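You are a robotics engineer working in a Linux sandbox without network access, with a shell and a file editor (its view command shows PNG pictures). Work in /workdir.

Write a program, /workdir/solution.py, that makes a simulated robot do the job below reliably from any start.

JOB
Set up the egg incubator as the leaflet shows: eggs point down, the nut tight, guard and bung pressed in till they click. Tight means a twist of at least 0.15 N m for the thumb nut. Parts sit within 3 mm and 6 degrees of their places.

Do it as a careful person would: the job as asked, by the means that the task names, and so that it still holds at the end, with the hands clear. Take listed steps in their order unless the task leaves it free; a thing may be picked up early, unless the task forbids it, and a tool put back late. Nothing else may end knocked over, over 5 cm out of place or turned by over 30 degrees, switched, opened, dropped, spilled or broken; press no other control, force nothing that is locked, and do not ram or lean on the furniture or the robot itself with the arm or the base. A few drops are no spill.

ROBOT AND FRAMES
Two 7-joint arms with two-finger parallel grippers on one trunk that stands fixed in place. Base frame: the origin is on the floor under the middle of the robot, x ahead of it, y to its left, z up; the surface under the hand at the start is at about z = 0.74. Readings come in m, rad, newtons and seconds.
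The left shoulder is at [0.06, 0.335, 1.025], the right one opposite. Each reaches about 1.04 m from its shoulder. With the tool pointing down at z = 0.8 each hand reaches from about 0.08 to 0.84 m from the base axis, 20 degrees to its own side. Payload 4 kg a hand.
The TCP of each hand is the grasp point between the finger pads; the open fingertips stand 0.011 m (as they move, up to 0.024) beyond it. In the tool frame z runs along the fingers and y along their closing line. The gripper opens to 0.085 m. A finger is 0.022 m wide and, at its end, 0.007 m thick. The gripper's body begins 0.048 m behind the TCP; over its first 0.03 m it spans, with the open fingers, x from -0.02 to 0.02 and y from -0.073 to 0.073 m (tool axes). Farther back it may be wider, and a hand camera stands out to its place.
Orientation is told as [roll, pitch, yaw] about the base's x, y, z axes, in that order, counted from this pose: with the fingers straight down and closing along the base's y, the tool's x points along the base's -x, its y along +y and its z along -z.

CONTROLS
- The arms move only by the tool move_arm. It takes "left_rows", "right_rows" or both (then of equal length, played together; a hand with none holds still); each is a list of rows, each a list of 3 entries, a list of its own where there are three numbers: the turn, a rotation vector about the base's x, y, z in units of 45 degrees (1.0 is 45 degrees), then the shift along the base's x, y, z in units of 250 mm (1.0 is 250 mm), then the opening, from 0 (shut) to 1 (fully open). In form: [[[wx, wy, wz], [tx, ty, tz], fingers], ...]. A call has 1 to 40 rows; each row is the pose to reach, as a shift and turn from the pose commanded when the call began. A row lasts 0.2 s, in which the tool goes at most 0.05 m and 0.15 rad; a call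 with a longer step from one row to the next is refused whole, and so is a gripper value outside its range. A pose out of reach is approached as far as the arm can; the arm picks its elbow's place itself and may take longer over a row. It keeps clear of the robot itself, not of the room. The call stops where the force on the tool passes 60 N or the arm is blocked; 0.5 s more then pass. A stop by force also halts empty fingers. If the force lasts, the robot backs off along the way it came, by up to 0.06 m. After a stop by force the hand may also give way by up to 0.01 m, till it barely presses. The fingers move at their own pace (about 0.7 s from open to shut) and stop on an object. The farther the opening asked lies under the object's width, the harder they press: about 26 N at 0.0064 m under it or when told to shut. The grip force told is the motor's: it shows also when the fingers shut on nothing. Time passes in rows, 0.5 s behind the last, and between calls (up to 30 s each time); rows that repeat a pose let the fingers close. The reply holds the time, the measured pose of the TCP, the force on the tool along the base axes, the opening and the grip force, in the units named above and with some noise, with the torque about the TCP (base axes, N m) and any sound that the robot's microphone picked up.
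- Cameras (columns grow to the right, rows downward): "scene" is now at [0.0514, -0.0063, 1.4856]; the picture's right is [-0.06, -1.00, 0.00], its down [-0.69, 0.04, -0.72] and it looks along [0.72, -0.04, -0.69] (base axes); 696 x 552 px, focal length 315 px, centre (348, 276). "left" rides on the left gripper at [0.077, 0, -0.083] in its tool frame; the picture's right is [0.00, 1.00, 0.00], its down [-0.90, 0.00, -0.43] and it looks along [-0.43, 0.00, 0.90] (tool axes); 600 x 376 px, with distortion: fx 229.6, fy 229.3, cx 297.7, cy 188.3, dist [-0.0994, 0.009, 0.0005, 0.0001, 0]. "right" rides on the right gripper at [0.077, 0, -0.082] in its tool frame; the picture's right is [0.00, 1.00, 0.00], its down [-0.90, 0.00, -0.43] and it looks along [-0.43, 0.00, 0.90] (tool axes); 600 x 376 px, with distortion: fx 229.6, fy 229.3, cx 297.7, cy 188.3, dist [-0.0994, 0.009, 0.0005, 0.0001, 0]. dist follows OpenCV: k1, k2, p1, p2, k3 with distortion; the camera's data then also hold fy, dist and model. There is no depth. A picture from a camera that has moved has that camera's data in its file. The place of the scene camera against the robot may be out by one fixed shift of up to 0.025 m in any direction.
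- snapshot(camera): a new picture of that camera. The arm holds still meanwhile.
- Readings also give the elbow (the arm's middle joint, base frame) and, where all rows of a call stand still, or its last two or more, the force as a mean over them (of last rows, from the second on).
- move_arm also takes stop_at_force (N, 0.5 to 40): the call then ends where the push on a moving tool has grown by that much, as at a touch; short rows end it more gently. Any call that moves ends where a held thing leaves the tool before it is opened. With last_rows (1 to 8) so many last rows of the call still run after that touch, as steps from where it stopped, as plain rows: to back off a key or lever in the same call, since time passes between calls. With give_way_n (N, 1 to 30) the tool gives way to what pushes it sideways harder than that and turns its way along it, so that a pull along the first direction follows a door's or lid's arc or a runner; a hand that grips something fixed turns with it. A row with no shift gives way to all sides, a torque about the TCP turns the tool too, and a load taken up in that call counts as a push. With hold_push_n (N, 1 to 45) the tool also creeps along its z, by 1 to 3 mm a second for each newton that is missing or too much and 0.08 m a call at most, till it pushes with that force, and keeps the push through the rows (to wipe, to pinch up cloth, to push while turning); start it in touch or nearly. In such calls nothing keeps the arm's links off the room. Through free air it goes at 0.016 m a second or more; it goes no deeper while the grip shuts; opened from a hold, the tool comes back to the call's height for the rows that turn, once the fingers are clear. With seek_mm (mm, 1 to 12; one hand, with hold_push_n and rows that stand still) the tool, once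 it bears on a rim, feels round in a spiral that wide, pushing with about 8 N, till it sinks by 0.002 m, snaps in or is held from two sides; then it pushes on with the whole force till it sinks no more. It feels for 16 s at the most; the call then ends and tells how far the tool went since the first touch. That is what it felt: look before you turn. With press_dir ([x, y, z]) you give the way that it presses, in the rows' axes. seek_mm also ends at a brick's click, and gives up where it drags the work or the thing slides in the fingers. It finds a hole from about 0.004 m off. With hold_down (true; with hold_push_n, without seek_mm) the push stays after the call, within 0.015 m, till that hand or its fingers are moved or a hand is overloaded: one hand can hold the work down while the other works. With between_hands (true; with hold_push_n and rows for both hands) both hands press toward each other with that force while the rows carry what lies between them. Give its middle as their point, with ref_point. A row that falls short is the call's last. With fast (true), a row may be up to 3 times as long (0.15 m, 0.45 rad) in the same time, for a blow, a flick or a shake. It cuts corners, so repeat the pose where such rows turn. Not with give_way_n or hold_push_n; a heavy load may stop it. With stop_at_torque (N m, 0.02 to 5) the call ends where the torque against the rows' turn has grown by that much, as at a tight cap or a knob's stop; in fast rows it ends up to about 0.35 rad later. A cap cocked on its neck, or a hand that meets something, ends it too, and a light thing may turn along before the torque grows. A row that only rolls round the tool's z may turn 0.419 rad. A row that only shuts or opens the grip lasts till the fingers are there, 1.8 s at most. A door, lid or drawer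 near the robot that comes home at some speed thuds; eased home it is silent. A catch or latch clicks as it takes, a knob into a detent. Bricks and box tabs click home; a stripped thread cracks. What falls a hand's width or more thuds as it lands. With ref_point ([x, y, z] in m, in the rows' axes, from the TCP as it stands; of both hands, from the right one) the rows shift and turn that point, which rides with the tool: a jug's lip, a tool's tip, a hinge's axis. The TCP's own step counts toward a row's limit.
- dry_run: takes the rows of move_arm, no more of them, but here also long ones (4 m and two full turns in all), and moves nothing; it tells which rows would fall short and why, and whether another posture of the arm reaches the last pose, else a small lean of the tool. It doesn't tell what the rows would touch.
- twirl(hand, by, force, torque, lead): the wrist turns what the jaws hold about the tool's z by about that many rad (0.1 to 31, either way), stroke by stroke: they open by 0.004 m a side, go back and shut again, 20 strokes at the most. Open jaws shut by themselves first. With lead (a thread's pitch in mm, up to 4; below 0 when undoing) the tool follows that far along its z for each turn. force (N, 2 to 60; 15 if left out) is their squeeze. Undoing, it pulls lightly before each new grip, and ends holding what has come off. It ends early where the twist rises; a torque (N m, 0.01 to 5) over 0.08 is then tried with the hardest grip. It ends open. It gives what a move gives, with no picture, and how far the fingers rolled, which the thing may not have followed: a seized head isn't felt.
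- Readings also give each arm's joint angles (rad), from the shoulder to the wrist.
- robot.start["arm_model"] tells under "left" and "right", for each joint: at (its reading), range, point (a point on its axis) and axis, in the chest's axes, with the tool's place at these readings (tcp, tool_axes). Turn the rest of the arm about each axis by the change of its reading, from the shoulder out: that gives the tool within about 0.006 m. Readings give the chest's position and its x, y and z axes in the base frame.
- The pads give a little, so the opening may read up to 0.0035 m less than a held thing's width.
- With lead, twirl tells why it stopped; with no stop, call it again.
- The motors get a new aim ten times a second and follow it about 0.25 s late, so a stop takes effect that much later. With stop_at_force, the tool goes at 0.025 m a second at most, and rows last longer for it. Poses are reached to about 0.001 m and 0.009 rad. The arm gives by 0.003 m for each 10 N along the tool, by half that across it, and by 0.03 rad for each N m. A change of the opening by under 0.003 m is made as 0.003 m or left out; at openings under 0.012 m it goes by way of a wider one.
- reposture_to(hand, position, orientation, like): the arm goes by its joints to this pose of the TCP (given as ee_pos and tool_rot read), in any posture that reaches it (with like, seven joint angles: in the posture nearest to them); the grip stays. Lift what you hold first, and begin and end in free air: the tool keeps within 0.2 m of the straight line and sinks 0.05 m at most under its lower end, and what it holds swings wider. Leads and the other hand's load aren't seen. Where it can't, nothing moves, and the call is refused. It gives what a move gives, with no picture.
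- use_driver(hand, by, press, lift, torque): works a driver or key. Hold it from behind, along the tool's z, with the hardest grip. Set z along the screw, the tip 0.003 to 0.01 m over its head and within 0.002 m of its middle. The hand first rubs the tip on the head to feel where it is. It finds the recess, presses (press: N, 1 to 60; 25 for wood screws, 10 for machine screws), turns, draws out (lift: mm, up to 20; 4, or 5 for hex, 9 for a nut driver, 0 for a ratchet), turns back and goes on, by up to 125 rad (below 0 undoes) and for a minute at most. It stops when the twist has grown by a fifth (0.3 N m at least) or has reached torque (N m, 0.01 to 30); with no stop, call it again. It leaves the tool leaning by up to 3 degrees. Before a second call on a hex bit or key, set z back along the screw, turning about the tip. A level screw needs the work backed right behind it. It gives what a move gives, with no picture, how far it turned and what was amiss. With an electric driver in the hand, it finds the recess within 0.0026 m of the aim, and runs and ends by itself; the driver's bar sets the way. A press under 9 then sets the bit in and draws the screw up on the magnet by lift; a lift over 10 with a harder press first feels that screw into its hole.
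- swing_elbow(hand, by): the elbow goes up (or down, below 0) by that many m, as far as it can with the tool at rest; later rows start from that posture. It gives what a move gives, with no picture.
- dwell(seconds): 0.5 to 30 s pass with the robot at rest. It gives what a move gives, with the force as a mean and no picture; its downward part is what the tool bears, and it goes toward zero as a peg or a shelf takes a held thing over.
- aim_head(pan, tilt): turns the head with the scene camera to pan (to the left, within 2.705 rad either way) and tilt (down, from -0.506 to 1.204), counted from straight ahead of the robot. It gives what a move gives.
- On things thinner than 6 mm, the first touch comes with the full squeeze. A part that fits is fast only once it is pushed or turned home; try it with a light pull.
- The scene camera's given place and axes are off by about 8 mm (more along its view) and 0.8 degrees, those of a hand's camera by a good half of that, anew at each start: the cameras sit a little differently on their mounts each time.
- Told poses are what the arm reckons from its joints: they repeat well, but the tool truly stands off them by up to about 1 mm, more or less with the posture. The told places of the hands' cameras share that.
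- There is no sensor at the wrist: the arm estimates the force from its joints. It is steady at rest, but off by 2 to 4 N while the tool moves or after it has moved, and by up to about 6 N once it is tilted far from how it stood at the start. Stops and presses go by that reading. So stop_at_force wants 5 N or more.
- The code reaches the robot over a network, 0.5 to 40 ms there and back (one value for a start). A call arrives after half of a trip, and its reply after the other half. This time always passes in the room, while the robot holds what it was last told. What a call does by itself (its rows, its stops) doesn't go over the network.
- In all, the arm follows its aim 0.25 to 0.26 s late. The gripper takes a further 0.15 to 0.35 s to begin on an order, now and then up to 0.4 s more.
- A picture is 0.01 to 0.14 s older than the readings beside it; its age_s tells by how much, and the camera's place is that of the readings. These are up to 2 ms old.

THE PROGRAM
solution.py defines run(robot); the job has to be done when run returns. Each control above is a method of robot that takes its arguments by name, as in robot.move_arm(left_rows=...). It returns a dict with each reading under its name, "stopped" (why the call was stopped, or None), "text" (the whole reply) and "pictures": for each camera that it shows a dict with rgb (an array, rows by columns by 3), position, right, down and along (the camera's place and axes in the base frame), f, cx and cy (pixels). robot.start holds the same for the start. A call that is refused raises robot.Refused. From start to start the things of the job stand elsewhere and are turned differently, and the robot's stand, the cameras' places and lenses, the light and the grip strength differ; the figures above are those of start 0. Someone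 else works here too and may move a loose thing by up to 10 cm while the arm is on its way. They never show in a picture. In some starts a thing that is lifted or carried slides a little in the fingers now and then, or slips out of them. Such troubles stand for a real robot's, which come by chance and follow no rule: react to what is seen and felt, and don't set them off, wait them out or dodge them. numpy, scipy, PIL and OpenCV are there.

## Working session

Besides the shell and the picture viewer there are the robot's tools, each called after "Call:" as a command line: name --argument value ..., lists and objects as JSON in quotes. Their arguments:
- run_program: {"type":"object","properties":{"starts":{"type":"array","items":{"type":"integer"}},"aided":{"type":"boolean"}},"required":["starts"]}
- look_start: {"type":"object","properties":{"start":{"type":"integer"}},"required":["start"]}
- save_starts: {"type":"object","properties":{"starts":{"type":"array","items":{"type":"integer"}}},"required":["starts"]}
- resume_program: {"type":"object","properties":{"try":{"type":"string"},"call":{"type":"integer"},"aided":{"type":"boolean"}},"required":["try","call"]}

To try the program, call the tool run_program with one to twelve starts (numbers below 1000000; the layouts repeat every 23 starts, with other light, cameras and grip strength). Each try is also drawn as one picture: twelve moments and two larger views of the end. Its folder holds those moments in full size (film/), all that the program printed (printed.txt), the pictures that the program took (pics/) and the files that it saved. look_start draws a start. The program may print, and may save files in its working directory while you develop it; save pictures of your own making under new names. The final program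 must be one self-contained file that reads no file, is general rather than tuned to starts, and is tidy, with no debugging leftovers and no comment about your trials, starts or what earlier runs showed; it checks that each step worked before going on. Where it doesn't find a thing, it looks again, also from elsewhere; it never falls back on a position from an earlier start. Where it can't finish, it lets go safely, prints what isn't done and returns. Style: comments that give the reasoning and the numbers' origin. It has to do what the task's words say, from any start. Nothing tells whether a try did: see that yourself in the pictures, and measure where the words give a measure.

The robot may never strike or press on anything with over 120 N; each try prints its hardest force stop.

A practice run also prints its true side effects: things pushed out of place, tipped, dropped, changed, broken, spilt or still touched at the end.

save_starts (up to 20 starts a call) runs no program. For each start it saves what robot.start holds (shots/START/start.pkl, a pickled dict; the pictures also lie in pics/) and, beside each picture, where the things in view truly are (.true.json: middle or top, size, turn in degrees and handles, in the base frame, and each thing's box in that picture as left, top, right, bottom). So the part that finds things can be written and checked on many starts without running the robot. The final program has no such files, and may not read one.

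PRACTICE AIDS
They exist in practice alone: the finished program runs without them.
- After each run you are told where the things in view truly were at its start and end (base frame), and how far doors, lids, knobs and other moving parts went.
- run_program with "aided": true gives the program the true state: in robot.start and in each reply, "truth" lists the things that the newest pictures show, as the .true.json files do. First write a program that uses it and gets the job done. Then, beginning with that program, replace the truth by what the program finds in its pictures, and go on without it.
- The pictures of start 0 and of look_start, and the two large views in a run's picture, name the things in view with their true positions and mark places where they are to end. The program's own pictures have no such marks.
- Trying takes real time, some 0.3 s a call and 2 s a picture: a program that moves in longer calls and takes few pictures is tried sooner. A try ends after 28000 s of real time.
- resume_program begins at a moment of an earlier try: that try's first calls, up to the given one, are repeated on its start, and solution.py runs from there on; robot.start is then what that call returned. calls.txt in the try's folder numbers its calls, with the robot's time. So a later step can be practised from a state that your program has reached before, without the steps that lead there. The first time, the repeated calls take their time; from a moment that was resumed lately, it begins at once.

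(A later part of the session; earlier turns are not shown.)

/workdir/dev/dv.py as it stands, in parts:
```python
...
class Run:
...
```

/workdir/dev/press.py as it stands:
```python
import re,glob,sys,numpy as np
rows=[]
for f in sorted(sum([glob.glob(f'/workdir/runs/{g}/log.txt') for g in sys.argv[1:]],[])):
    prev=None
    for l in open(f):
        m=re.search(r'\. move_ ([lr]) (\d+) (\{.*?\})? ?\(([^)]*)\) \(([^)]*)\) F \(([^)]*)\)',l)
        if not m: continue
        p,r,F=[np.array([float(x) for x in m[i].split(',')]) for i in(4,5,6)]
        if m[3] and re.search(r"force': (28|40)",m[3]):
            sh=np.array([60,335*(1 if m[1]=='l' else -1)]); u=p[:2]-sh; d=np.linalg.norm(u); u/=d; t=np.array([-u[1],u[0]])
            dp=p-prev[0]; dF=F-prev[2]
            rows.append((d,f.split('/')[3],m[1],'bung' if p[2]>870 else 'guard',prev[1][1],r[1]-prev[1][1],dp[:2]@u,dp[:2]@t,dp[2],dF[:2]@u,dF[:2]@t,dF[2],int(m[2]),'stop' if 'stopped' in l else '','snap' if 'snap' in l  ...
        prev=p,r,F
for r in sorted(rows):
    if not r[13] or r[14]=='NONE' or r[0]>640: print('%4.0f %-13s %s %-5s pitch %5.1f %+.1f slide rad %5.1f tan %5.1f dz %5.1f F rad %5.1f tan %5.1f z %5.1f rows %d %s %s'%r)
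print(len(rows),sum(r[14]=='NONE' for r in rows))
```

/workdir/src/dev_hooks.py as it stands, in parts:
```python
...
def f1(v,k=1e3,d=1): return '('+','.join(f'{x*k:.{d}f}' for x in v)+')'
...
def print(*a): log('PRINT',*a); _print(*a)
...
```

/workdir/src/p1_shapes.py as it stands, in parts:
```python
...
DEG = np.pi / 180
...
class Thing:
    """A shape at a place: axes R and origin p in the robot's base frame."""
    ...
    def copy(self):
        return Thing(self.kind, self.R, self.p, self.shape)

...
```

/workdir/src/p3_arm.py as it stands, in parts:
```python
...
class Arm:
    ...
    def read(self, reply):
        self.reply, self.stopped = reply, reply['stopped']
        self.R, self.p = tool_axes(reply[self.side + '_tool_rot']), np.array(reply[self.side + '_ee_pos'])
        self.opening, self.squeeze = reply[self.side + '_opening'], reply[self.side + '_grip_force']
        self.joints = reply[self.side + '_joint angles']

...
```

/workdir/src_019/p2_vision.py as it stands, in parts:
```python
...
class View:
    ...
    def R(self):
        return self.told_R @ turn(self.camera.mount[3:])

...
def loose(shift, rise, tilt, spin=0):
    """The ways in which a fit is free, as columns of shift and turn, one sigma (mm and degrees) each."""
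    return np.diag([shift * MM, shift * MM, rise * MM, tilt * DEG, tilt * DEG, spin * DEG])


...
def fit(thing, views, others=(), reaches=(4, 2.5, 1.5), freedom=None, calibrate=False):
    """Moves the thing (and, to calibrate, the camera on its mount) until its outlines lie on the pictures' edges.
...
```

Call:
run_program --starts '[2]' --aided true

```text
start 2: the program ran to its end; ended at 173 s after 96 calls; force stops 0; side effects: none; picture: runs/025_start2/film.png
truly, at the start (base frame, m): incubator base middle [0.499, -0.158, 0.772], turned -171.0 degrees; water pot middle [0.509, 0.068, 0.758], turned -112.0 degrees; egg plate middle [0.523, -0.35, 0.757], turned 177.0 degrees; hatching egg middle [0.72, -0.26, 0.768], turned -16.0 degrees; hatching egg middle [0.729, -0.575, 0.768], turned -152.0 degrees; hatching egg middle [0.747, -0.496, 0.768], turned -148.0 degrees; hatching egg middle [0.761, -0.149, 0.768], turned -37.0 degrees; hatching egg middle [0.681, -0.378, 0.78], turned -90.0 degrees; hatching egg middle [0.563, -0.538, 0.768], turned 126.0 degrees; incubator cover middle [0.787, 0.241, 0.784], turned -173.0 degrees; thermometer middle [0.844, -0.388, 0.755], turned 95.0 degrees; pot guard middle [0.693, 0.0, 0.752], turned -1.0 degrees; thumb nut middle [0.549, 0.138, 0.751], turned 21.0 degrees; filler bung middle [0.728, 0.062, 0.75], turned 171.0 degrees; egg stand middle [0.713, -0.378, 0.755], turned -90.0 degrees; thermometer block middle [0.64, -0.525, 0.755], turned -90.0 degrees
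truly, at the end (base frame, m): incubator base middle [0.499, -0.158, 0.772], turned -171.0 degrees; water pot middle [0.509, 0.068, 0.758], turned -112.0 degrees; egg plate middle [0.523, -0.35, 0.757], turned 177.0 degrees; hatching egg middle [0.72, -0.26, 0.768], turned -16.0 degrees; hatching egg middle [0.729, -0.575, 0.768], turned -152.0 degrees; hatching egg middle [0.747, -0.496, 0.768], turned -148.0 degrees; hatching egg middle [0.761, -0.149, 0.768], turned -37.0 degrees; hatching egg middle [0.681, -0.378, 0.78], turned -90.0 degrees; incubator cover middle [0.787, 0.241, 0.784], turned -173.0 degrees; thermometer middle [0.844, -0.388, 0.755], turned 95.0 degrees; pot guard middle [0.693, 0.0, 0.752], turned -1.0 degrees; thumb nut middle [0.549, 0.138, 0.751], turned 21.0 degrees; filler bung middle [0.728, 0.062, 0.75], turned 171.0 degrees
d 0.378 slant 0 depth 8.6 slide 0.3 dz -0.5 Frad -3.3 Fz 18.8 elbow 0.252 1.360 rot 0.6
d 0.378 slant 0.2 depth 8.6 slide -0.3 dz -0.4 Frad -0.1 Fz 17.5 elbow 0.252 1.360 rot 0.7
d 0.378 slant 0.4 depth 8.6 slide -1.5 dz -0.3 Frad 1.6 Fz 16.9 elbow 0.252 1.360 rot 0.5
d 0.495 slant 0 depth 11.6 slide 0.8 dz -0.2 Frad -7.8 Fz 21.2 elbow 0.305 1.296 rot 0.5
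d 0.495 slant 0.2 depth 11.6 slide 0.2 dz -0.5 Frad -1.6 Fz 20.1 elbow 0.305 1.297 rot 0.9
d 0.495 slant 0.4 depth 11.6 slide 0.0 dz -0.3 Frad 0.7 Fz 18.2 elbow 0.305 1.298 rot 0.7
d 0.640 slant 0 depth 16.4 slide -0.6 dz -0.3 Frad -10.5 Fz 24.9 elbow 0.372 1.207 rot 0.2
d 0.640 slant 0.2 depth 16.4 slide -0.6 dz -0.2 Frad -4.4 Fz 21.9 elbow 0.369 1.211 rot 0.9
d 0.640 slant 0.4 depth 16.4 slide -0.6 dz -0.1 Frad 1.1 Fz 20.5 elbow 0.370 1.211 rot 1.1
d 0.716 slant 0 depth 19.4 slide -0.6 dz -0.4 Frad -13.3 Fz 25.9 elbow 0.372 1.209 rot 0.6
d 0.716 slant 0.2 depth 19.4 slide -0.4 dz -0.4 Frad -6.5 Fz 22.3 elbow 0.371 1.211 rot 0.7
d 0.716 slant 0.4 depth 19.4 slide -1.7 dz -0.4 Frad 3.2 Fz 21.3 elbow 0.369 1.215 rot 1.5
```

```bash
cd /workdir && cat dev/dv.py; cat dev/ed.py; grep -n "STEP 12" runs/024_start109/log.txt; awk '/STEP 12/,/STEP 13/' runs/024_start109/log.txt | cut -c1-220 | head -90
```

```text
import sys,glob,pickle,time,json,os
sys.path.insert(0,'/workdir'); sys.path.insert(0,'/workdir/dev')
exec(''.join(open(f'/workdir/src/{n}.py').read() for n in('p1_shapes','p2_vision','p3_arm','p4_job')))
from mont import mont
_h=open('/workdir/src/dev_hooks.py').read(); exec(_h[_h.index('_NAME='):_h.index('class Spy')])
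def und(t):
    if t is None: return None
    x=Thing(*t[:3]); x.score=t[3]; return x
class Run:
    def __init__(s,name):
        s.d=glob.glob(f'/workdir/runs/{name}')[0]; d=pickle.load(open(s.d+'/dev.pkl','rb')); s.meta={m['n']:m for m in d['views']}; s.states=d['states']; s.cams={}; s.c={}
        s.files=sorted(glob.glob(s.d+'/pics/*.png'),key=lambda f:int(os.path.basename(f).split('_')[0]))
        s.files=[f for f in s.files if not os.path.basename(f).startswith('000')]
        s.file=dict(zip(sorted(s.meta),s.files[-len(s.meta):]))
    def __call__(s,n):
        if n in s.c: return s.c[n]
        m=s.meta[n]; f=s.file[n]; pic=json.load(open(f[:-3]+'json')); pic['rgb']=cv2.imread(f)[:,:,::-1].copy()
        if m['side'] not in s.cams: s.cams[m['side']]=Camera(); s.cams[m['side']].__dict__.update(m['cam'])
        v=View(pic,s.cams[m['side']],m['R'],m['p'],m['opening'],und(m['held'])); v.things=[und(t) for t in m['things']]; v.truth=m['truth']; v.n=n; v.tR,v.tp=m['R'],m['p']; s.c[n]=v
        return v
def overlay(v,things=None,sc=2,crop=None):
    things=(v.things+([v.held] if v.held else [])) if things is None else things
    im=cv2.resize(v.rgb[:,:,::-1],None,fx=sc,fy=sc,interpolation=cv2.INTER_CUBIC)
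    for t in things:
        if not t.shape.outlines: continue
        e=Edges(v,t,things)
        if not len(e.uv): continue
        o,w=e.measure(2); g=w*np.exp(-.5*(o/.9)**2)*e.colour_match()
        for p,k in zip((e.uv+.5)*sc-.5,g): cv2.circle(im,(int(p[0]*16),int(p[1]*16)),12 if sc<3 else 18,(0,255,0) if k>.5 else (255,0,255),-1,cv2.LINE_AA,4)
    if crop: im=im[int(crop[1]*sc):int(crop[3]*sc),int(crop[0]*sc):int(crop[2]*sc)]
    im=np.ascontiguousarray(im); cv2.putText(im,str(v.n),(3,14),0,0.5,(255,255,0),1)
    return im
if __name__=='__main__':
    # dv.py run cols scale crop n...
    r=Run(sys.argv[1]); crop=None if sys.argv[4]=='-' else [int(x) for x in sys.argv[4].split(',')]
    mont([overlay(r(int(n.rstrip('r'))),[] if n.endswith('r') else None,float(sys.argv[3]),crop) for n in sys.argv[5:]],int(sys.argv[2]))
def sub(f,*pairs):
    f='/workdir/src/'+f; s=open(f).read()
    for a,b in zip(pairs[::2],pairs[1::2]):
        assert s.count(a)==1,(f,a,s.count(a)); s=s.replace(a,b)
    open(f,'w').write(s)
def between(f,a,b,new):
    f='/workdir/src/'+f; s=open(f).read(); i=s.index(a); j=s.index(b,i); open(f,'w').write(s[:i]+new+s[j:])
P1,P2,P3,P4,DH='p1_shapes.py','p2_vision.py','p3_arm.py','p4_job.py','dev_hooks.py'
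441: 286  655.3 STEP 12 the bung cpu 40 real 551
 286  655.3 STEP 12 the bung cpu 40 real 551
 286  655.3 PLAN bung (807.7,234.4,740.0) left cost 2.0 w 27 room 12 Seat (679.1,-82.9,844.1) t0 0.4s
 287  661.5    . move_ l 24  (803.0,235.5,841.8) (-0.2,14.7,164.6) F (0.2,0.2,-0.1) op 38.9 0.1 q (0.1,1.1,0.1,0.8,-0.2,1.0,0.2)   
 288  661.5 look left
 288  661.5 refit [288] bung:0.81(807.1,235.7,740.0) t0.0 moved (-0.6,1.3,0.0)
 289  662.4    . move_ l 2  (801.8,237.0,828.3) (0.2,15.1,165.2) F (0.3,-0.5,0.1) op 38.9 0.0 q    
 290  663.3    . move_ l 2  (802.5,236.7,819.2) (0.1,15.1,165.2) F (-0.6,-0.2,-0.1) op 38.9 0.0 q    
 291  666.1    . move_ l 11 {'stop_at_force': 10} (802.4,237.5,771.1) (0.2,15.0,164.7) F (-0.1,-0.1,0.6) op 38.9 0.2 q    
 292  666.1 look left
 292  666.1 refit [292] bung:0.88(807.9,235.1,740.9) t0.3 moved (0.8,-0.5,0.9)
 292  666.1 refit [288, 292] bung:0.82(807.6,235.3,740.5) t0.0 moved (0.6,-0.4,0.5)
 293  667.1    . move_ l 2  (802.8,236.5,773.9) (-0.3,14.9,165.1) F (-0.5,0.1,-0.1) op 38.9 0.1 q    
 294  668.9    . move_ l 1  (802.7,236.5,773.7) (-0.3,14.8,165.1) F (-0.6,0.2,0.0) op 26.7 20.9 q    
 295  670.6    . move_ l 6  (802.7,236.1,843.6) (-0.3,14.9,165.1) F (0.7,0.7,0.0) op 26.7 20.8 q    
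 296  673.8    . move_ l 12  (674.7,-79.9,947.5) (-0.2,14.7,143.1) F (-0.3,0.3,-0.6) op 26.7 20.6 q (0.6,1.0,0.1,0.7,-0.1,1.3,0.1)   
 297  673.8 look left
 297  673.8 load bung:0.00(678.8,-82.9,914.3) t0.1 px 0.17 slip (-0.2,0.1,-0.3) (0.0,-0.2,0.0) illus (0.3,0.0,-0.3) (-0.0,0.2,-0.0) 
 297  673.8 refit [297] cover:0.80(640.0,9.4,782.0) t0.0 moved (0.1,0.3,-0.1)
 298  676.7    . move_ l 11 {'stop_at_force': 12} (675.2,-79.8,899.8) (-0.2,14.7,143.1) F (-0.5,0.6,1.3) op 26.7 20.5 q    
 299  676.7 look left
 299  676.7 load bung:0.00(679.3,-82.8,866.6) t0.1 px 0.22 slip (-0.1,0.1,-0.0) (0.0,-0.1,0.0) illus (0.3,0.0,-0.3) (-0.0,0.2,-0.0) 
 299  676.7 refit [297, 299] cover:0.72(639.8,9.5,781.9) t0.0 moved (-0.3,0.1,-0.1)
 300  677.9    . move_ l 2  (674.8,-79.5,896.5) (-0.2,14.7,143.1) F (-0.4,-0.1,1.2) op 26.7 20.4 q    
 301  678.8    . move_ l 2  (675.1,-78.8,892.5) (-0.5,15.1,143.5) F (0.5,-0.8,0.1) op 26.7 20.8 q    
 302  679.7    . move_ l 2  (675.0,-80.1,888.7) (-0.1,14.7,143.1) F (0.5,0.1,0.3) op 26.7 20.2 q    
 303  681.2    . move_ l 5 {'stop_at_force': 7} (675.3,-79.5,883.6) (-0.2,14.8,143.1) F (-0.5,0.2,3.7) op 26.7 20.7 q    
 303  681.2 lower bung True before (0.1,-0.6,11.6) (-0.1,0.1,-0.1) after (0.4,-0.0,6.5) F (-0.5,0.2,3.7) 
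 304  682.7    . move_ l 1  (675.0,-78.6,881.4) (-0.4,14.6,143.1) F (0.8,-0.6,0.9) op 33.5 0.1 q    
 305  682.7 look left
 306  684.4    . move_ l 6  (674.8,-79.3,951.1) (-0.4,14.6,143.1) F (-0.1,0.3,-0.2) op 33.5 0.0 q    
 307  684.4 look left
 307  684.4 refit [305, 307] cover:0.66(639.9,9.5,781.8) t0.0 moved (0.1,-0.1,-0.1)
 307  684.4 inspect bung:0.76(678.7,-82.3,852.0) t0.3 off seat (-0.4,0.1,8.2) dyaw -0.0
 308  689.1    . move_ l 19  (400.2,621.5,979.8) (0.2,-0.1,-139.9) F (0.8,0.0,-0.9) op 33.5 0.1 q (-0.3,0.4,0.6,1.6,-0.2,1.2,0.2)   
 309  693.1    . move_ r 16  (686.3,-80.2,967.7) (0.0,8.0,-165.0) F (-0.2,1.0,0.4) op 11.9 0.0 q (0.4,0.9,-0.1,0.8,0.1,1.4,-0.2)   
 310  693.1 look right
 310  693.1 refit [310] bung:0.79(679.4,-82.7,852.0) t0.3 moved (0.6,-0.4,0.0)
 311  694.3    . move_ r 1  (686.3,-80.4,967.6) (0.0,8.0,-165.0) F (-0.3,1.1,0.3) op 0.0 28.2 q    
 312  695.8    . move_ r 5  (687.0,-80.8,907.1) (0.0,8.0,-165.0) F (0.4,0.1,0.3) op 0.0 27.1 q    
 313  696.7    . move_ r 2  (685.7,-80.9,902.0) (0.0,8.0,-165.0) F (1.5,0.0,0.1) op 0.0 27.2 q    
 314  703.1    . move_ r 29 {'stop_at_force': 28} (690.6,-80.0,893.4) (0.0,9.0,-165.0) F (1.9,0.1,3.9) op 0.0 27.4 q   stopped in row 29 (right hand): the force on the tool changed by as much as was asked; the commanded 
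 315  704.8    . move_ r 6  (690.1,-80.0,961.5) (0.0,8.9,-165.0) F (1.4,-1.6,-0.4) op 0.0 27.7 q    
 316  706.3    . move_ r 2  (686.5,-80.9,966.7) (-0.1,8.0,-165.0) F (0.4,0.3,0.1) op 11.9 0.0 q    
 317  706.3 look right
 317  706.3 refit [317] bung:0.70(681.8,-80.9,852.0) t0.3 moved (2.5,1.8,0.0)
 318  707.5    . move_ r 1  (686.5,-80.9,966.6) (-0.1,8.0,-165.0) F (0.4,0.1,0.1) op 0.0 28.7 q    
 319  708.8    . move_ r 4  (688.7,-78.9,907.8) (-0.1,8.0,-165.0) F (0.4,0.8,1.0) op 0.0 28.3 q    
 320  709.7    . move_ r 2  (689.5,-79.2,901.1) (0.4,7.9,-165.0) F (0.2,1.5,0.6) op 0.0 27.7 q    
 321  717.0    . move_ r 34 {'stop_at_force': 40} (692.7,-77.7,892.8) (-0.2,9.0,-165.2) F (-2.8,-4.0,38.3) op 0.0 24.7 q    
 322  718.8    . move_ r 6  (689.2,-78.7,932.2) (-0.1,8.0,-165.0) F (-0.2,0.8,0.4) op 0.0 27.9 q    
 322  718.8 PLAN bung (681.8,-80.9,852.0) right cost 1.6 w 27 room 12 Seat (679.1,-82.5,843.8) t0 0.8s
 323  721.1    . move_ r 5  (679.4,-83.4,957.1) (0.1,7.8,-141.8) F (1.1,0.3,-1.0) op 38.9 0.0 q    
 324  721.1 look right
 324  721.1 refit [324] bung:0.73(680.8,-82.8,852.0) t0.3 moved (-1.0,-1.9,0.0)
 325  722.1    . move_ r 2  (678.5,-84.3,941.9) (0.0,7.8,-141.9) F (0.0,0.5,1.1) op 38.9 0.0 q    
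 326  723.0    . move_ r 2  (678.6,-84.3,931.5) (-0.2,7.4,-141.9) F (1.0,-0.1,-0.1) op 38.9 0.1 q    
 327  725.5    . move_ r 10 {'stop_at_force': 10} (678.9,-84.5,886.9) (0.0,7.8,-141.8) F (0.9,-1.6,1.8) op 38.9 0.1 q    
 328  725.5 look right
 328  725.5 refit [328] bung:0.75(679.9,-83.2,850.7) t0.5 moved (-0.9,-0.5,-1.3)
 328  725.5 refit [324, 328] bung:0.76(680.2,-83.1,851.1) t0.3 moved (-0.6,-0.4,-0.9)
 329  726.6    . move_ r 2  (677.9,-84.5,886.0) (0.0,7.8,-141.8) F (1.1,-2.1,0.0) op 38.9 0.0 q    
 330  728.6    . move_ r 1  (678.0,-84.5,886.2) (0.1,7.8,-141.8) F (0.7,-1.6,-0.5) op 26.7 20.8 q    
 331  730.3    . move_ r 6  (677.6,-85.0,955.8) (0.1,7.8,-141.8) F (0.3,-0.5,-1.1) op 26.7 20.3 q    
 332  731.2    . move_ r 2  (677.5,-84.1,949.0) (0.1,7.8,-141.9) F (0.3,-0.1,-0.1) op 26.7 20.7 q    
 333  731.2 look right
 333  731.2 load bung:0.00(679.6,-82.5,913.9) t0.3 px 0.12 slip (-0.2,-0.2,-0.5) (-0.0,-0.4,0.0) illus (-0.3,-0.0,0.3) (0.0,-0.2,0.0) 
 333  731.2 refit [333] cover:0.68(639.1,8.4,781.2) t0.0 moved (-0.8,-1.1,-0.6)
 334  734.2    . move_ r 11 {'stop_at_force': 12} (675.4,-84.8,901.3) (-0.2,7.3,-142.4) F (-0.3,0.8,0.6) op 26.7 21.0 q    
 335  734.2 look right
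 335  734.2 load bung:0.00(677.1,-83.3,866.2) t0.4 px 0.12 slip (-0.2,-0.1,-0.3) (-0.0,-0.3,0.0) illus (-0.3,-0.0,0.3) (0.0,-0.2,0.0) 
 335  734.2 refit [333, 335] cover:0.65(639.0,8.3,781.0) t0.0 moved (-0.1,-0.1,-0.2)
 336  735.5    . move_ r 2  (675.6,-85.5,897.3) (0.0,7.8,-142.3) F (-0.3,-0.4,1.0) op 26.7 21.1 q    
 337  736.5    . move_ r 2  (675.7,-85.9,893.3) (0.5,7.5,-142.3) F (-0.4,-0.7,-0.1) op 26.7 20.4 q    
 338  737.4    . move_ r 2  (674.8,-85.4,889.7) (-0.2,7.3,-141.9) F (0.9,-0.3,0.7) op 26.7 20.4 q    
 339  738.9    . move_ r 5 {'stop_at_force': 7} (675.8,-85.0,883.2) (0.1,7.8,-142.3) F (0.2,0.6,0.7) op 26.7 20.5 q    
 339  738.9 lower bung True before (-0.7,0.1,11.5) (0.1,0.4,0.4) after (0.3,0.5,5.0) F (0.2,0.6,0.7) 
 340  740.0    . move_ r 1  (675.9,-85.0,883.4) (0.1,7.8,-142.3) F (0.2,0.6,0.7) op 33.5 0.1 q    
 341  740.0 look right
 342  741.8    . move_ r 6  (676.3,-85.4,952.9) (0.1,7.8,-142.3) F (1.5,0.1,-0.9) op 33.5 0.0 q    
 343  741.8 look right
 343  741.8 refit [341, 343] cover:0.60(639.1,8.4,781.4) t0.0 moved (0.2,0.1,0.3)
 343  741.8 inspect bung:0.68(677.9,-84.5,843.7) t0.2 off seat (0.3,-0.7,0.4) dyaw -0.0
 344  743.3    . move_ r 3  (684.3,-80.4,959.4) (0.0,7.8,-149.8) F (1.5,-2.4,-1.9) op 11.6 0.1 q    
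 345  743.3 look right
 345  743.3 refit [345] bung:0.71(677.6,-84.1,843.7) t0.2 moved (-0.3,0.4,0.0)
 346  744.5    . move_ r 1  (684.3,-80.5,959.5) (0.0,7.8,-150.3) F (0.7,-2.6,-1.4) op 0.0 27.7 q    
 347  746.0    . move_ r 5  (684.3,-80.3,898.5) (0.2,8.1,-149.7) F (1.1,-0.2,1.2) op 0.0 28.4 q    
 348  747.0    . move_ r 2  (684.3,-80.3,895.1) (0.2,8.2,-149.7) F (1.0,-1.2,3.8) op 0.0 27.9 q    
 349  753.5    . move_ r 30 {'stop_at_force': 28} (692.8,-74.7,883.1) (0.1,10.2,-150.2) F (9.0,5.6,25.1) op 0.0 25.5 q    
 350  755.2    . move_ r 6  (684.0,-80.9,929.5) (-0.1,7.9,-150.2) F (1.0,0.4,0.1) op 0.0 27.8 q    ['heard: thud']
```

```bash
cd /workdir && cat > /tmp/t1.py <<'E'
import sys; sys.argv=['x']
exec(open('/workdir/dev/dv.py').read().split("if __name__")[0])
r=Run('024_start109')
for ns in ([305,307],[310],[317],[324],[317,324],[324,328],[341,343],[345],[343,345]):
    vs=[r(n) for n in ns]
    b=[t for t in vs[-1].things if t.kind=='bung'][0]; oth=[t for t in vs[-1].things if t is not b]
    for tilt in (1,5,12):
        x=Thing('bung',np.eye(3),[0.6790,-0.0826,0.8515])
        fit(x,vs,oth,(8,6,4,2.5,1.5),loose(3,2,tilt))
        print(ns,tilt,f'{x.score:.2f}',f1(x.middle),f'tilt {x.tilt/DEG:.1f}',f1(x.R[:2,2],1/DEG))
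E
python3 /tmp/t1.py; awk '/STEP 12/,/STEP 13/' runs/024_start109/log.txt | cut -c1-200 | tail -n +91 | grep -v '   \. ' 
```

```text
[305, 307] 1 0.69 (678.6,-82.1,860.8) tilt 0.3 (0.1,0.2)
[305, 307] 5 0.76 (678.7,-82.3,861.8) tilt 1.0 (-1.0,-0.3)
[305, 307] 12 0.70 (678.5,-82.0,860.3) tilt 2.6 (0.9,2.4)
[310] 1 0.79 (679.2,-82.9,861.7) tilt 0.1 (-0.0,0.1)
[310] 5 0.80 (679.2,-82.9,861.7) tilt 1.9 (0.2,1.9)
[310] 12 0.81 (679.2,-82.9,861.8) tilt 3.0 (0.6,2.9)
[317] 1 0.70 (681.7,-80.9,861.5) tilt 0.1 (-0.1,-0.0)
[317] 5 0.70 (681.8,-81.1,861.7) tilt 3.3 (0.3,-3.3)
[317] 12 0.77 (682.3,-80.8,862.8) tilt 22.9 (1.2,-22.3)
[324] 1 0.73 (680.3,-83.2,860.7) tilt 0.2 (0.0,0.2)
[324] 5 0.79 (680.9,-83.5,861.7) tilt 6.1 (-1.4,5.9)
[324] 12 0.80 (680.9,-83.8,861.7) tilt 9.7 (-1.2,9.6)
[317, 324] 1 0.66 (681.1,-82.9,861.6) tilt 0.3 (-0.2,0.3)
[317, 324] 5 0.69 (681.3,-83.2,862.0) tilt 5.3 (-2.7,4.6)
[317, 324] 12 0.69 (681.4,-83.2,862.0) tilt 6.3 (-4.0,4.9)
[324, 328] 1 0.78 (679.9,-83.4,860.5) tilt 0.3 (0.3,0.1)
[324, 328] 5 0.77 (680.3,-83.2,861.0) tilt 1.9 (0.8,1.7)
[324, 328] 12 0.75 (680.5,-83.3,861.2) tilt 2.7 (-1.7,2.1)
[341, 343] 1 0.66 (678.1,-84.4,854.1) tilt 0.2 (0.2,-0.0)
[341, 343] 5 0.77 (678.5,-84.1,855.8) tilt 14.3 (12.8,6.1)
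[341, 343] 12 0.80 (678.7,-83.9,856.9) tilt 18.6 (16.4,8.1)
[345] 1 0.63 (679.1,-83.2,860.6) tilt 0.1 (0.0,0.1)
[345] 5 0.70 (679.2,-82.9,860.4) tilt 7.5 (4.1,6.2)
[345] 12 0.75 (679.5,-82.8,861.5) tilt 16.5 (9.4,13.3)
[343, 345] 1 0.67 (679.0,-83.0,859.5) tilt 0.5 (-0.0,0.5)
[343, 345] 5 0.77 (679.0,-83.0,860.0) tilt 7.9 (3.0,7.3)
[343, 345] 12 0.79 (679.1,-83.2,860.9) tilt 16.5 (6.0,15.1)
 352  756.9 look right
 352  756.9 refit [352] LOST bung:0.71(677.6,-84.1,843.7) t0.2 rate 0.05 moved 
 352  756.9 PRINT Setback: the bung is not where it was.
 355  761.8 look right
 357  765.7 look right
 357  765.7 refit [357, 355] stand:0.73(710.4,-275.6,740.0) t0.0 moved (0.9,0.2,0.0)
 357  765.7 refit [357, 355] LOST bung:0.09(677.6,-84.1,843.7) t0.2 rate 0.09 moved 
 357  765.7 refit [355, 357] cover:0.70(638.5,8.8,781.4) t0.0 moved (-0.6,0.4,0.0)
 357  765.7    thing base:0.89(638.9,9.2,740.4) t0.0
 357  765.7    thing leaflet:0.00(846.0,-1.0,740.0) t24.0
 357  765.7    thing stand:0.73(710.4,-275.6,740.0) t0.0
 357  765.7    thing block:0.66(598.9,-365.5,740.0) t0.0
 357  765.7    thing thermometer:0.49(600.4,-364.6,744.0) t0.0
 357  765.7    thing pot:0.70(679.1,-83.5,762.0) t0.0
 357  765.7    thing guard:0.86(679.1,-83.5,792.0) t0.0
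 357  765.7    thing plate:0.48(627.3,37.2,782.2) t0.0
 357  765.7    thing nut:0.91(615.0,65.2,787.6) t0.0
 357  765.7    thing egg:0.88(656.7,49.4,770.6) t0.0
 357  765.7    thing egg:0.78(598.5,23.5,770.2) t0.0
 357  765.7    thing egg:0.87(622.6,-33.0,770.5) t0.0
 357  765.7    thing egg:0.93(573.7,81.4,770.8) t0.0
 357  765.7    thing egg:0.90(633.4,105.9,771.4) t0.0
 357  765.7    thing egg:0.87(681.8,-8.0,771.0) t0.0
 357  765.7    thing cover:0.70(638.5,8.8,781.4) t0.0
 357  765.7    thing bung:0.74(570.4,-139.4,740.0) t0.0
 357  765.7 PLAN bung (570.4,-139.4,740.0) right cost 2.4 w 27 room 12 Seat (677.4,-83.4,843.4) t0 0.6s
 359  770.3 look right
 359  770.3 refit [359] bung:0.55(570.0,-140.2,740.0) t0.0 moved (-0.5,-0.8,0.0)
 363  775.6 look right
 363  775.6 refit [363] bung:0.53(568.8,-141.5,736.0) t1.5 moved (-1.0,-1.1,-4.0)
 363  775.6 refit [359, 363] bung:0.58(569.8,-140.6,737.7) t0.0 moved (-0.2,-0.4,-2.3)
 368  783.6 look right
 368  783.6 load bung:0.00(677.4,-83.6,913.6) t0.1 px 0.62 slip (1.0,0.1,2.8) (-0.0,1.0,-0.0) illus (-1.0,-0.0,1.0) (0.0,-0.6,0.0) 
 368  783.6 refit [368] cover:0.66(638.5,9.3,781.6) t0.0 moved (-0.0,0.6,0.2)
 370  786.5 look right
 370  786.5 load bung:0.00(677.5,-82.7,866.0) t0.2 px 0.65 slip (0.9,0.0,2.8) (-0.0,0.9,-0.0) illus (-1.0,-0.0,1.0) (0.0,-0.6,0.0) 
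 370  786.5 refit [368, 370] cover:0.68(638.3,9.0,781.6) t0.0 moved (-0.2,-0.4,-0.0)
 374  791.1 lower bung True before (0.4,-0.4,11.3) (0.0,-0.1,0.3) after (0.5,0.1,5.2) F (1.6,-0.5,0.6) 
 376  792.2 look right
 378  794.0 look right
 378  794.0 refit [376, 378] cover:0.65(638.8,8.9,781.5) t0.0 moved (0.4,-0.1,-0.1)
 378  794.0 inspect bung:0.86(677.4,-83.0,852.1) t0.4 off seat (-0.4,0.2,8.7) dyaw -0.0
 380  795.9 look right
 380  795.9 refit [380] bung:0.76(677.4,-82.6,852.1) t0.4 moved (-0.0,0.4,0.0)
 385  807.2 STEP 13 the thermometer cpu 48 real 687
```

```bash
cd /workdir && sed -e "s/if not r\[13\] or r\[14\]=='NONE' or r\[0\]>640: //" dev/press.py > /tmp/press_all.py && python3 /tmp/press_all.py '02*' | cut -c1-170; grep -h "stop_at_force': 28" runs/024_start10[67]/log.txt | cut -c1-330; grep -n -i "snap" runs/024_start106/calls.txt | head
```

```text
 410 024_start110  r bung  pitch  -0.4 +0.6 slide rad   0.1 tan   0.2 dz -12.6 F rad  -0.6 tan   0.2 z   0.5 rows 28 stop snap
 413 024_start110  r guard pitch   0.3 +0.0 slide rad   1.7 tan  -0.4 dz  -6.4 F rad  -0.5 tan   1.1 z   2.5 rows 24 stop snap
 423 024_start108  r bung  pitch  -0.2 +0.3 slide rad  -0.1 tan   0.4 dz -10.8 F rad  -1.4 tan  -2.7 z   5.1 rows 28 stop snap
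 425 024_start108  r guard pitch  -0.2 +0.3 slide rad   1.1 tan   1.3 dz  -5.8 F rad  -0.8 tan  -0.6 z   2.9 rows 24 stop snap
 455 020_start103  r bung  pitch  -0.1 +0.3 slide rad   0.8 tan   0.5 dz -11.6 F rad  -1.6 tan   0.1 z   1.5 rows 28 stop snap
 456 020_start103  r guard pitch   0.3 +0.0 slide rad   1.1 tan  -0.0 dz  -7.2 F rad   1.1 tan   1.0 z   2.8 rows 24 stop snap
 456 024_start111  l bung  pitch   7.9 -0.3 slide rad   0.2 tan  -0.8 dz -11.2 F rad   1.3 tan  -0.3 z   3.3 rows 28 stop snap
 457 024_start111  l guard pitch   7.9 -0.1 slide rad   1.8 tan  -0.3 dz  -6.4 F rad  -0.2 tan  -0.5 z   2.6 rows 24 stop snap
 468 021_start105  r bung  pitch  -0.3 +0.3 slide rad   0.1 tan  -1.2 dz -11.9 F rad  -0.9 tan   1.4 z   1.9 rows 28 stop snap
 469 020_start105  r guard pitch   0.0 +0.0 slide rad   1.2 tan  -0.5 dz  -6.8 F rad  -0.7 tan   0.3 z   2.3 rows 24 stop snap
 517 020_start100  r bung  pitch   0.1 -0.1 slide rad   0.5 tan   0.2 dz -12.4 F rad  -0.6 tan   0.8 z  -0.2 rows 29 stop snap
 579 024_start106  l bung  pitch   0.1 +0.0 slide rad  -0.8 tan   1.0 dz -11.9 F rad  -0.5 tan  -0.3 z   2.0 rows 28 stop snap
 581 024_start106  l guard pitch   0.1 -0.1 slide rad   1.0 tan   0.2 dz  -6.6 F rad  -1.5 tan  -1.7 z   2.8 rows 24 stop snap
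 588 020_start102  r guard pitch  -0.2 +0.3 slide rad   1.1 tan   1.1 dz  -6.4 F rad  -1.5 tan   1.6 z   3.1 rows 24 stop snap
 588 020_start102  r bung  pitch  -0.3 +0.6 slide rad   0.2 tan  -0.6 dz -13.4 F rad  -0.3 tan  -0.8 z   1.4 rows 29 stop snap
 603 020_start104  r guard pitch   0.1 +0.0 slide rad  -0.5 tan   0.1 dz  -6.4 F rad   0.8 tan  -0.7 z   3.7 rows 24 stop snap
 637 020_start100  l guard pitch   0.5 -0.4 slide rad   0.9 tan   0.7 dz  -6.6 F rad  -1.2 tan  -0.5 z   3.0 rows 24 stop snap
 647 020_start104  l bung  pitch   0.0 +0.0 slide rad   1.2 tan   0.1 dz -10.1 F rad  -1.9 tan  -0.0 z  -0.2 rows 28 stop snap
 655 024_start107  r guard pitch   0.0 +0.1 slide rad   1.3 tan  -0.4 dz  -7.0 F rad  -7.8 tan  -3.0 z  25.6 rows 24  snap
 658 024_start107  r bung  pitch   7.6 +0.8 slide rad   1.5 tan  -1.4 dz -11.8 F rad   1.4 tan  -0.1 z   4.9 rows 28 stop snap
 675 024_start109  r guard pitch   7.9 +0.3 slide rad   1.7 tan  -0.4 dz  -7.3 F rad  -7.5 tan  -0.7 z  23.0 rows 24  snap
 676 024_start109  r bung  pitch   8.1 +0.2 slide rad   1.2 tan  -0.2 dz -12.1 F rad  -5.8 tan  -1.4 z  24.3 rows 28  snap
 680 024_start109  r bung  pitch   8.0 +1.0 slide rad   4.9 tan  -1.0 dz  -8.6 F rad   0.4 tan  -0.1 z   3.8 rows 29 stop NONE
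 683 024_start109  r bung  pitch   7.9 +1.1 slide rad   3.5 tan   0.2 dz  -8.3 F rad  -4.9 tan  -4.0 z  37.7 rows 34  NONE
 684 024_start109  r bung  pitch   8.2 +2.0 slide rad  10.0 tan   1.9 dz -12.0 F rad  10.0 tan   3.2 z  21.3 rows 30  NONE
 755 020_start101  r bung  pitch  24.2 +0.8 slide rad   1.4 tan   2.2 dz -13.5 F rad  -5.4 tan   1.2 z  19.5 rows 28  snap
 758 020_start101  r bung  pitch  24.2 +1.4 slide rad   3.9 tan   1.0 dz  -9.8 F rad  -4.0 tan   1.0 z  22.3 rows 29  NONE
 758 020_start101  r bung  pitch  24.4 +1.0 slide rad   4.9 tan   0.1 dz  -8.9 F rad  -8.9 tan   0.7 z  31.7 rows 34  NONE
 761 020_start101  r guard pitch  16.0 +0.5 slide rad   2.2 tan   0.6 dz  -6.1 F rad  -5.2 tan  -0.4 z  21.3 rows 23  snap
29 5
  90  171.2    . move_ l 24 {'stop_at_force': 28} (587.5,91.5,840.6) (0.4,0.0,-150.0) F (-1.3,-0.5,3.6) op 0.0 21.2 q   stopped in row 23 (left hand): the force on the tool changed by as much as was asked; the commanded pose now l ['heard: snap']
 334  731.1    . move_ l 28 {'stop_at_force': 28} (585.2,91.2,887.4) (0.1,0.1,-150.3) F (-0.3,-0.5,4.7) op 0.0 16.3 q   stopped in row 27 (left hand): the force on the tool changed by as much as was asked; the commanded pose now l ['heard: snap']
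  86  150.3    . move_ r 24 {'stop_at_force': 28} (690.6,-158.7,840.5) (0.1,0.1,-150.3) F (-7.7,-5.1,26.0) op 0.0 17.1 q    ['heard: snap']
 325  690.9    . move_ r 28 {'stop_at_force': 28} (695.4,-164.4,889.0) (-0.2,8.4,149.9) F (-1.4,0.9,4.0) op 0.0 18.0 q   stopped in row 28 (right hand): the force on the tool changed by as much as was asked; the commanded pose now  ['heard: snap']
5:5 17.1 s snapshot
7:7 19.1 s snapshot
9:9 21.2 s snapshot
11:11 23.3 s snapshot
13:13 25.3 s snapshot
15:15 28.1 s snapshot
17:17 31.5 s snapshot
19:19 34.9 s snapshot
23:23 45.9 s snapshot
25:25 48.1 s snapshot
```

```bash
cd /workdir && cat > /tmp/t2.py <<'E'
import sys,re; sys.argv=['x']
exec(open('/workdir/dev/dv.py').read().split("if __name__")[0])
for d in sorted(glob.glob('/workdir/runs/0[12]*/dev.pkl')):
    name=d.split('/')[3]
    if int(name[:3])<17: continue
    L=open(d[:-7]+'log.txt').read().splitlines()
    try: r=Run(name)
    except Exception as e: continue
    for i,l in enumerate(L):
        m=re.match(r'\s*(\d+) .* inspect (bung|guard)',l)
        if not m: continue
        n=int(m[1]); kind=m[2]
        try: vs=[r(n-2),r(n)]
        except Exception: continue
        b=[t for t in vs[-1].things if t.kind==kind][0]; oth=[t for t in vs[-1].things if t is not b]
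        out=[]
        for tilt in (1,3,5):
            x=b.copy(); fit(x,vs,oth,(6,4,2.5,1.5),loose(3,2,tilt))
            out.append(f'{x.score:.2f} {f1(x.middle-b.middle)} t{x.tilt/DEG:.1f}')
        print(name,kind,n,' | '.join(out))
E
python3 /tmp/t2.py 2>&1 | sort -k2,2 -s
```

```text
017_start12 bung 472 0.73 (0.0,0.2,-0.2) t0.5 | 0.74 (0.2,0.2,0.4) t3.8 | 0.72 (0.2,0.1,-0.3) t6.5
017_start22 bung 533 0.80 (-0.2,-0.6,-0.1) t0.2 | 0.80 (-0.3,-0.5,0.0) t2.4 | 0.80 (-0.5,-0.3,0.3) t6.1
017_start27 bung 519 0.79 (0.2,0.6,0.3) t0.3 | 0.79 (0.1,0.5,0.6) t2.3 | 0.80 (0.1,0.4,0.9) t3.6
017_start30 bung 478 0.81 (0.6,0.5,0.9) t0.1 | 0.81 (0.6,0.5,0.9) t0.3 | 0.81 (0.6,0.5,0.9) t0.4
017_start38 bung 657 0.74 (-0.1,-0.3,0.7) t0.3 | 0.74 (0.1,-0.3,0.8) t3.9 | 0.74 (0.2,-0.3,0.9) t6.7
019_start12 bung 187 0.65 (0.6,-0.4,0.7) t0.1 | 0.66 (0.6,-0.4,0.7) t0.4 | 0.66 (0.6,-0.4,0.7) t0.4
019_start38 bung 153 0.84 (0.3,-0.0,1.1) t0.4 | 0.84 (0.3,0.0,1.3) t1.9 | 0.84 (0.4,0.1,1.4) t2.9
019_start8 bung 172 0.83 (-0.4,0.0,0.6) t0.4 | 0.84 (-0.4,0.1,0.6) t4.1 | 0.83 (-0.4,0.2,0.8) t6.2
019_start9 bung 170 0.80 (-0.8,-0.9,0.7) t0.2 | 0.80 (-0.8,-0.9,0.6) t1.3 | 0.80 (-0.8,-0.9,0.5) t2.1
020_start100 bung 394 0.86 (0.2,0.4,1.3) t0.3 | 0.86 (0.3,0.4,1.4) t1.2 | 0.86 (0.3,0.4,1.4) t1.4
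020_start101 bung 373 0.79 (0.7,-0.2,0.4) t0.1 | 0.79 (0.8,-0.2,0.6) t1.1 | 0.79 (0.8,-0.2,0.7) t1.7
020_start101 bung 408 0.79 (0.0,0.3,2.3) t0.6 | 0.80 (-0.1,0.3,1.8) t2.1 | 0.80 (-0.1,0.2,1.5) t3.1
020_start102 bung 305 0.73 (0.5,0.1,1.4) t0.5 | 0.73 (0.4,0.1,1.3) t1.8 | 0.73 (0.4,0.2,1.2) t2.3
020_start103 bung 328 0.75 (-0.2,0.4,1.0) t0.5 | 0.77 (-0.1,0.3,1.1) t1.9 | 0.77 (-0.2,0.3,1.2) t2.4
020_start104 bung 328 0.73 (0.9,0.6,-1.1) t0.8 | 0.75 (0.8,0.5,-0.8) t5.6 | 0.76 (0.8,0.4,-0.7) t7.4
021_start105 bung 312 0.61 (-1.1,0.9,0.2) t0.6 | 0.62 (-0.9,0.7,0.4) t3.4 | 0.62 (-0.9,0.6,0.5) t4.3
024_start106 bung 328 0.65 (0.1,-0.0,0.5) t0.1 | 0.65 (0.0,0.1,0.4) t0.4 | 0.65 (0.0,0.2,0.3) t1.0
024_start107 bung 319 0.72 (-0.4,0.3,0.4) t0.2 | 0.73 (-0.4,0.4,0.5) t0.5 | 0.72 (-0.4,0.5,0.6) t1.7
024_start108 bung 324 0.84 (-0.1,0.3,0.4) t0.3 | 0.82 (-0.1,0.3,0.5) t2.3 | 0.82 (-0.0,0.3,0.6) t3.5
024_start109 bung 307 0.76 (-0.3,0.1,1.1) t0.3 | 0.75 (-0.3,0.1,0.9) t0.6 | 0.77 (-0.3,0.1,1.1) t1.8
024_start109 bung 343 0.68 (0.5,-0.5,-6.3) t0.2 | 0.68 (0.4,-0.4,-6.3) t2.2 | 0.71 (0.4,-0.5,-6.4) t8.6
024_start109 bung 378 0.86 (0.1,0.1,1.6) t0.4 | 0.86 (-0.0,0.1,1.3) t2.0 | 0.86 (-0.0,0.1,1.2) t2.8
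024_start110 bung 303 0.81 (0.9,0.6,1.2) t0.3 | 0.82 (1.0,0.6,1.2) t1.2 | 0.82 (1.0,0.6,1.3) t1.6
024_start111 bung 323 0.73 (0.6,0.4,0.2) t0.4 | 0.74 (0.6,0.4,0.2) t3.5 | 0.72 (0.6,0.3,0.2) t5.3
017_start12 guard 88 0.74 (0.3,-0.5,-0.1) t0.1 | 0.74 (0.3,-0.5,-0.1) t0.3 | 0.74 (0.3,-0.5,-0.1) t0.3
017_start22 guard 103 0.83 (0.6,-0.3,0.0) t0.4 | 0.83 (0.6,-0.4,0.0) t0.6 | 0.83 (0.6,-0.4,0.0) t0.6
017_start24 guard 88 0.87 (0.6,-0.1,-1.7) t0.5 | 0.87 (0.6,-0.1,-1.6) t0.6 | 0.87 (0.6,-0.1,-1.6) t0.6
017_start27 guard 74 0.73 (-0.0,0.2,0.5) t0.5 | 0.73 (-0.0,0.2,0.4) t0.7 | 0.73 (-0.0,0.1,0.4) t0.7
017_start30 guard 88 0.74 (0.4,0.3,0.5) t1.1 | 0.74 (0.4,0.3,0.4) t2.0 | 0.74 (0.3,0.3,0.3) t2.3
017_start38 guard 117 0.79 (0.9,-1.2,0.6) t0.3 | 0.79 (1.0,-1.2,0.6) t0.4 | 0.79 (1.0,-1.2,0.6) t0.4
020_start100 guard 116 0.79 (0.2,-0.7,0.2) t0.5 | 0.79 (0.2,-0.7,0.2) t0.7 | 0.79 (0.2,-0.7,0.2) t0.7
020_start101 guard 82 0.83 (0.4,0.2,-0.1) t0.3 | 0.83 (0.4,0.2,-0.1) t0.4 | 0.83 (0.4,0.2,-0.1) t0.4
020_start102 guard 78 0.74 (0.5,0.1,-0.0) t0.5 | 0.75 (0.5,0.1,-0.0) t0.7 | 0.75 (0.5,0.1,-0.0) t0.8
020_start103 guard 76 0.75 (0.4,-0.6,0.1) t0.2 | 0.75 (0.4,-0.6,0.1) t0.3 | 0.75 (0.4,-0.6,0.1) t0.4
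020_start104 guard 78 0.85 (0.7,0.5,-0.0) t0.2 | 0.85 (0.7,0.4,-0.0) t0.3 | 0.85 (0.7,0.4,-0.0) t0.3
020_start105 guard 80 0.84 (-0.1,0.6,0.1) t0.5 | 0.84 (-0.0,0.6,0.2) t0.8 | 0.84 (-0.0,0.6,0.2) t0.8
024_start106 guard 84 0.77 (0.3,0.9,1.0) t0.3 | 0.77 (0.3,0.8,1.0) t0.3 | 0.77 (0.3,0.8,1.0) t0.3
024_start107 guard 80 0.75 (0.3,0.0,0.8) t0.4 | 0.76 (0.3,0.0,0.8) t0.7 | 0.76 (0.3,0.0,0.8) t0.7
024_start108 guard 81 0.89 (0.5,-0.8,0.2) t0.1 | 0.89 (0.5,-0.8,0.3) t0.2 | 0.89 (0.5,-0.8,0.3) t0.2
024_start109 guard 81 0.72 (-0.3,0.0,0.6) t0.2 | 0.72 (-0.3,0.0,0.6) t0.3 | 0.72 (-0.3,0.0,0.6) t0.4
024_start110 guard 80 0.81 (-0.3,-0.2,0.5) t0.4 | 0.81 (-0.3,-0.2,0.6) t0.5 | 0.81 (-0.3,-0.2,0.6) t0.5
024_start111 guard 82 0.69 (-0.5,-0.3,-0.3) t1.5 | 0.70 (-0.6,-0.4,-0.8) t2.5 | 0.71 (-0.6,-0.4,-0.8) t2.6
```

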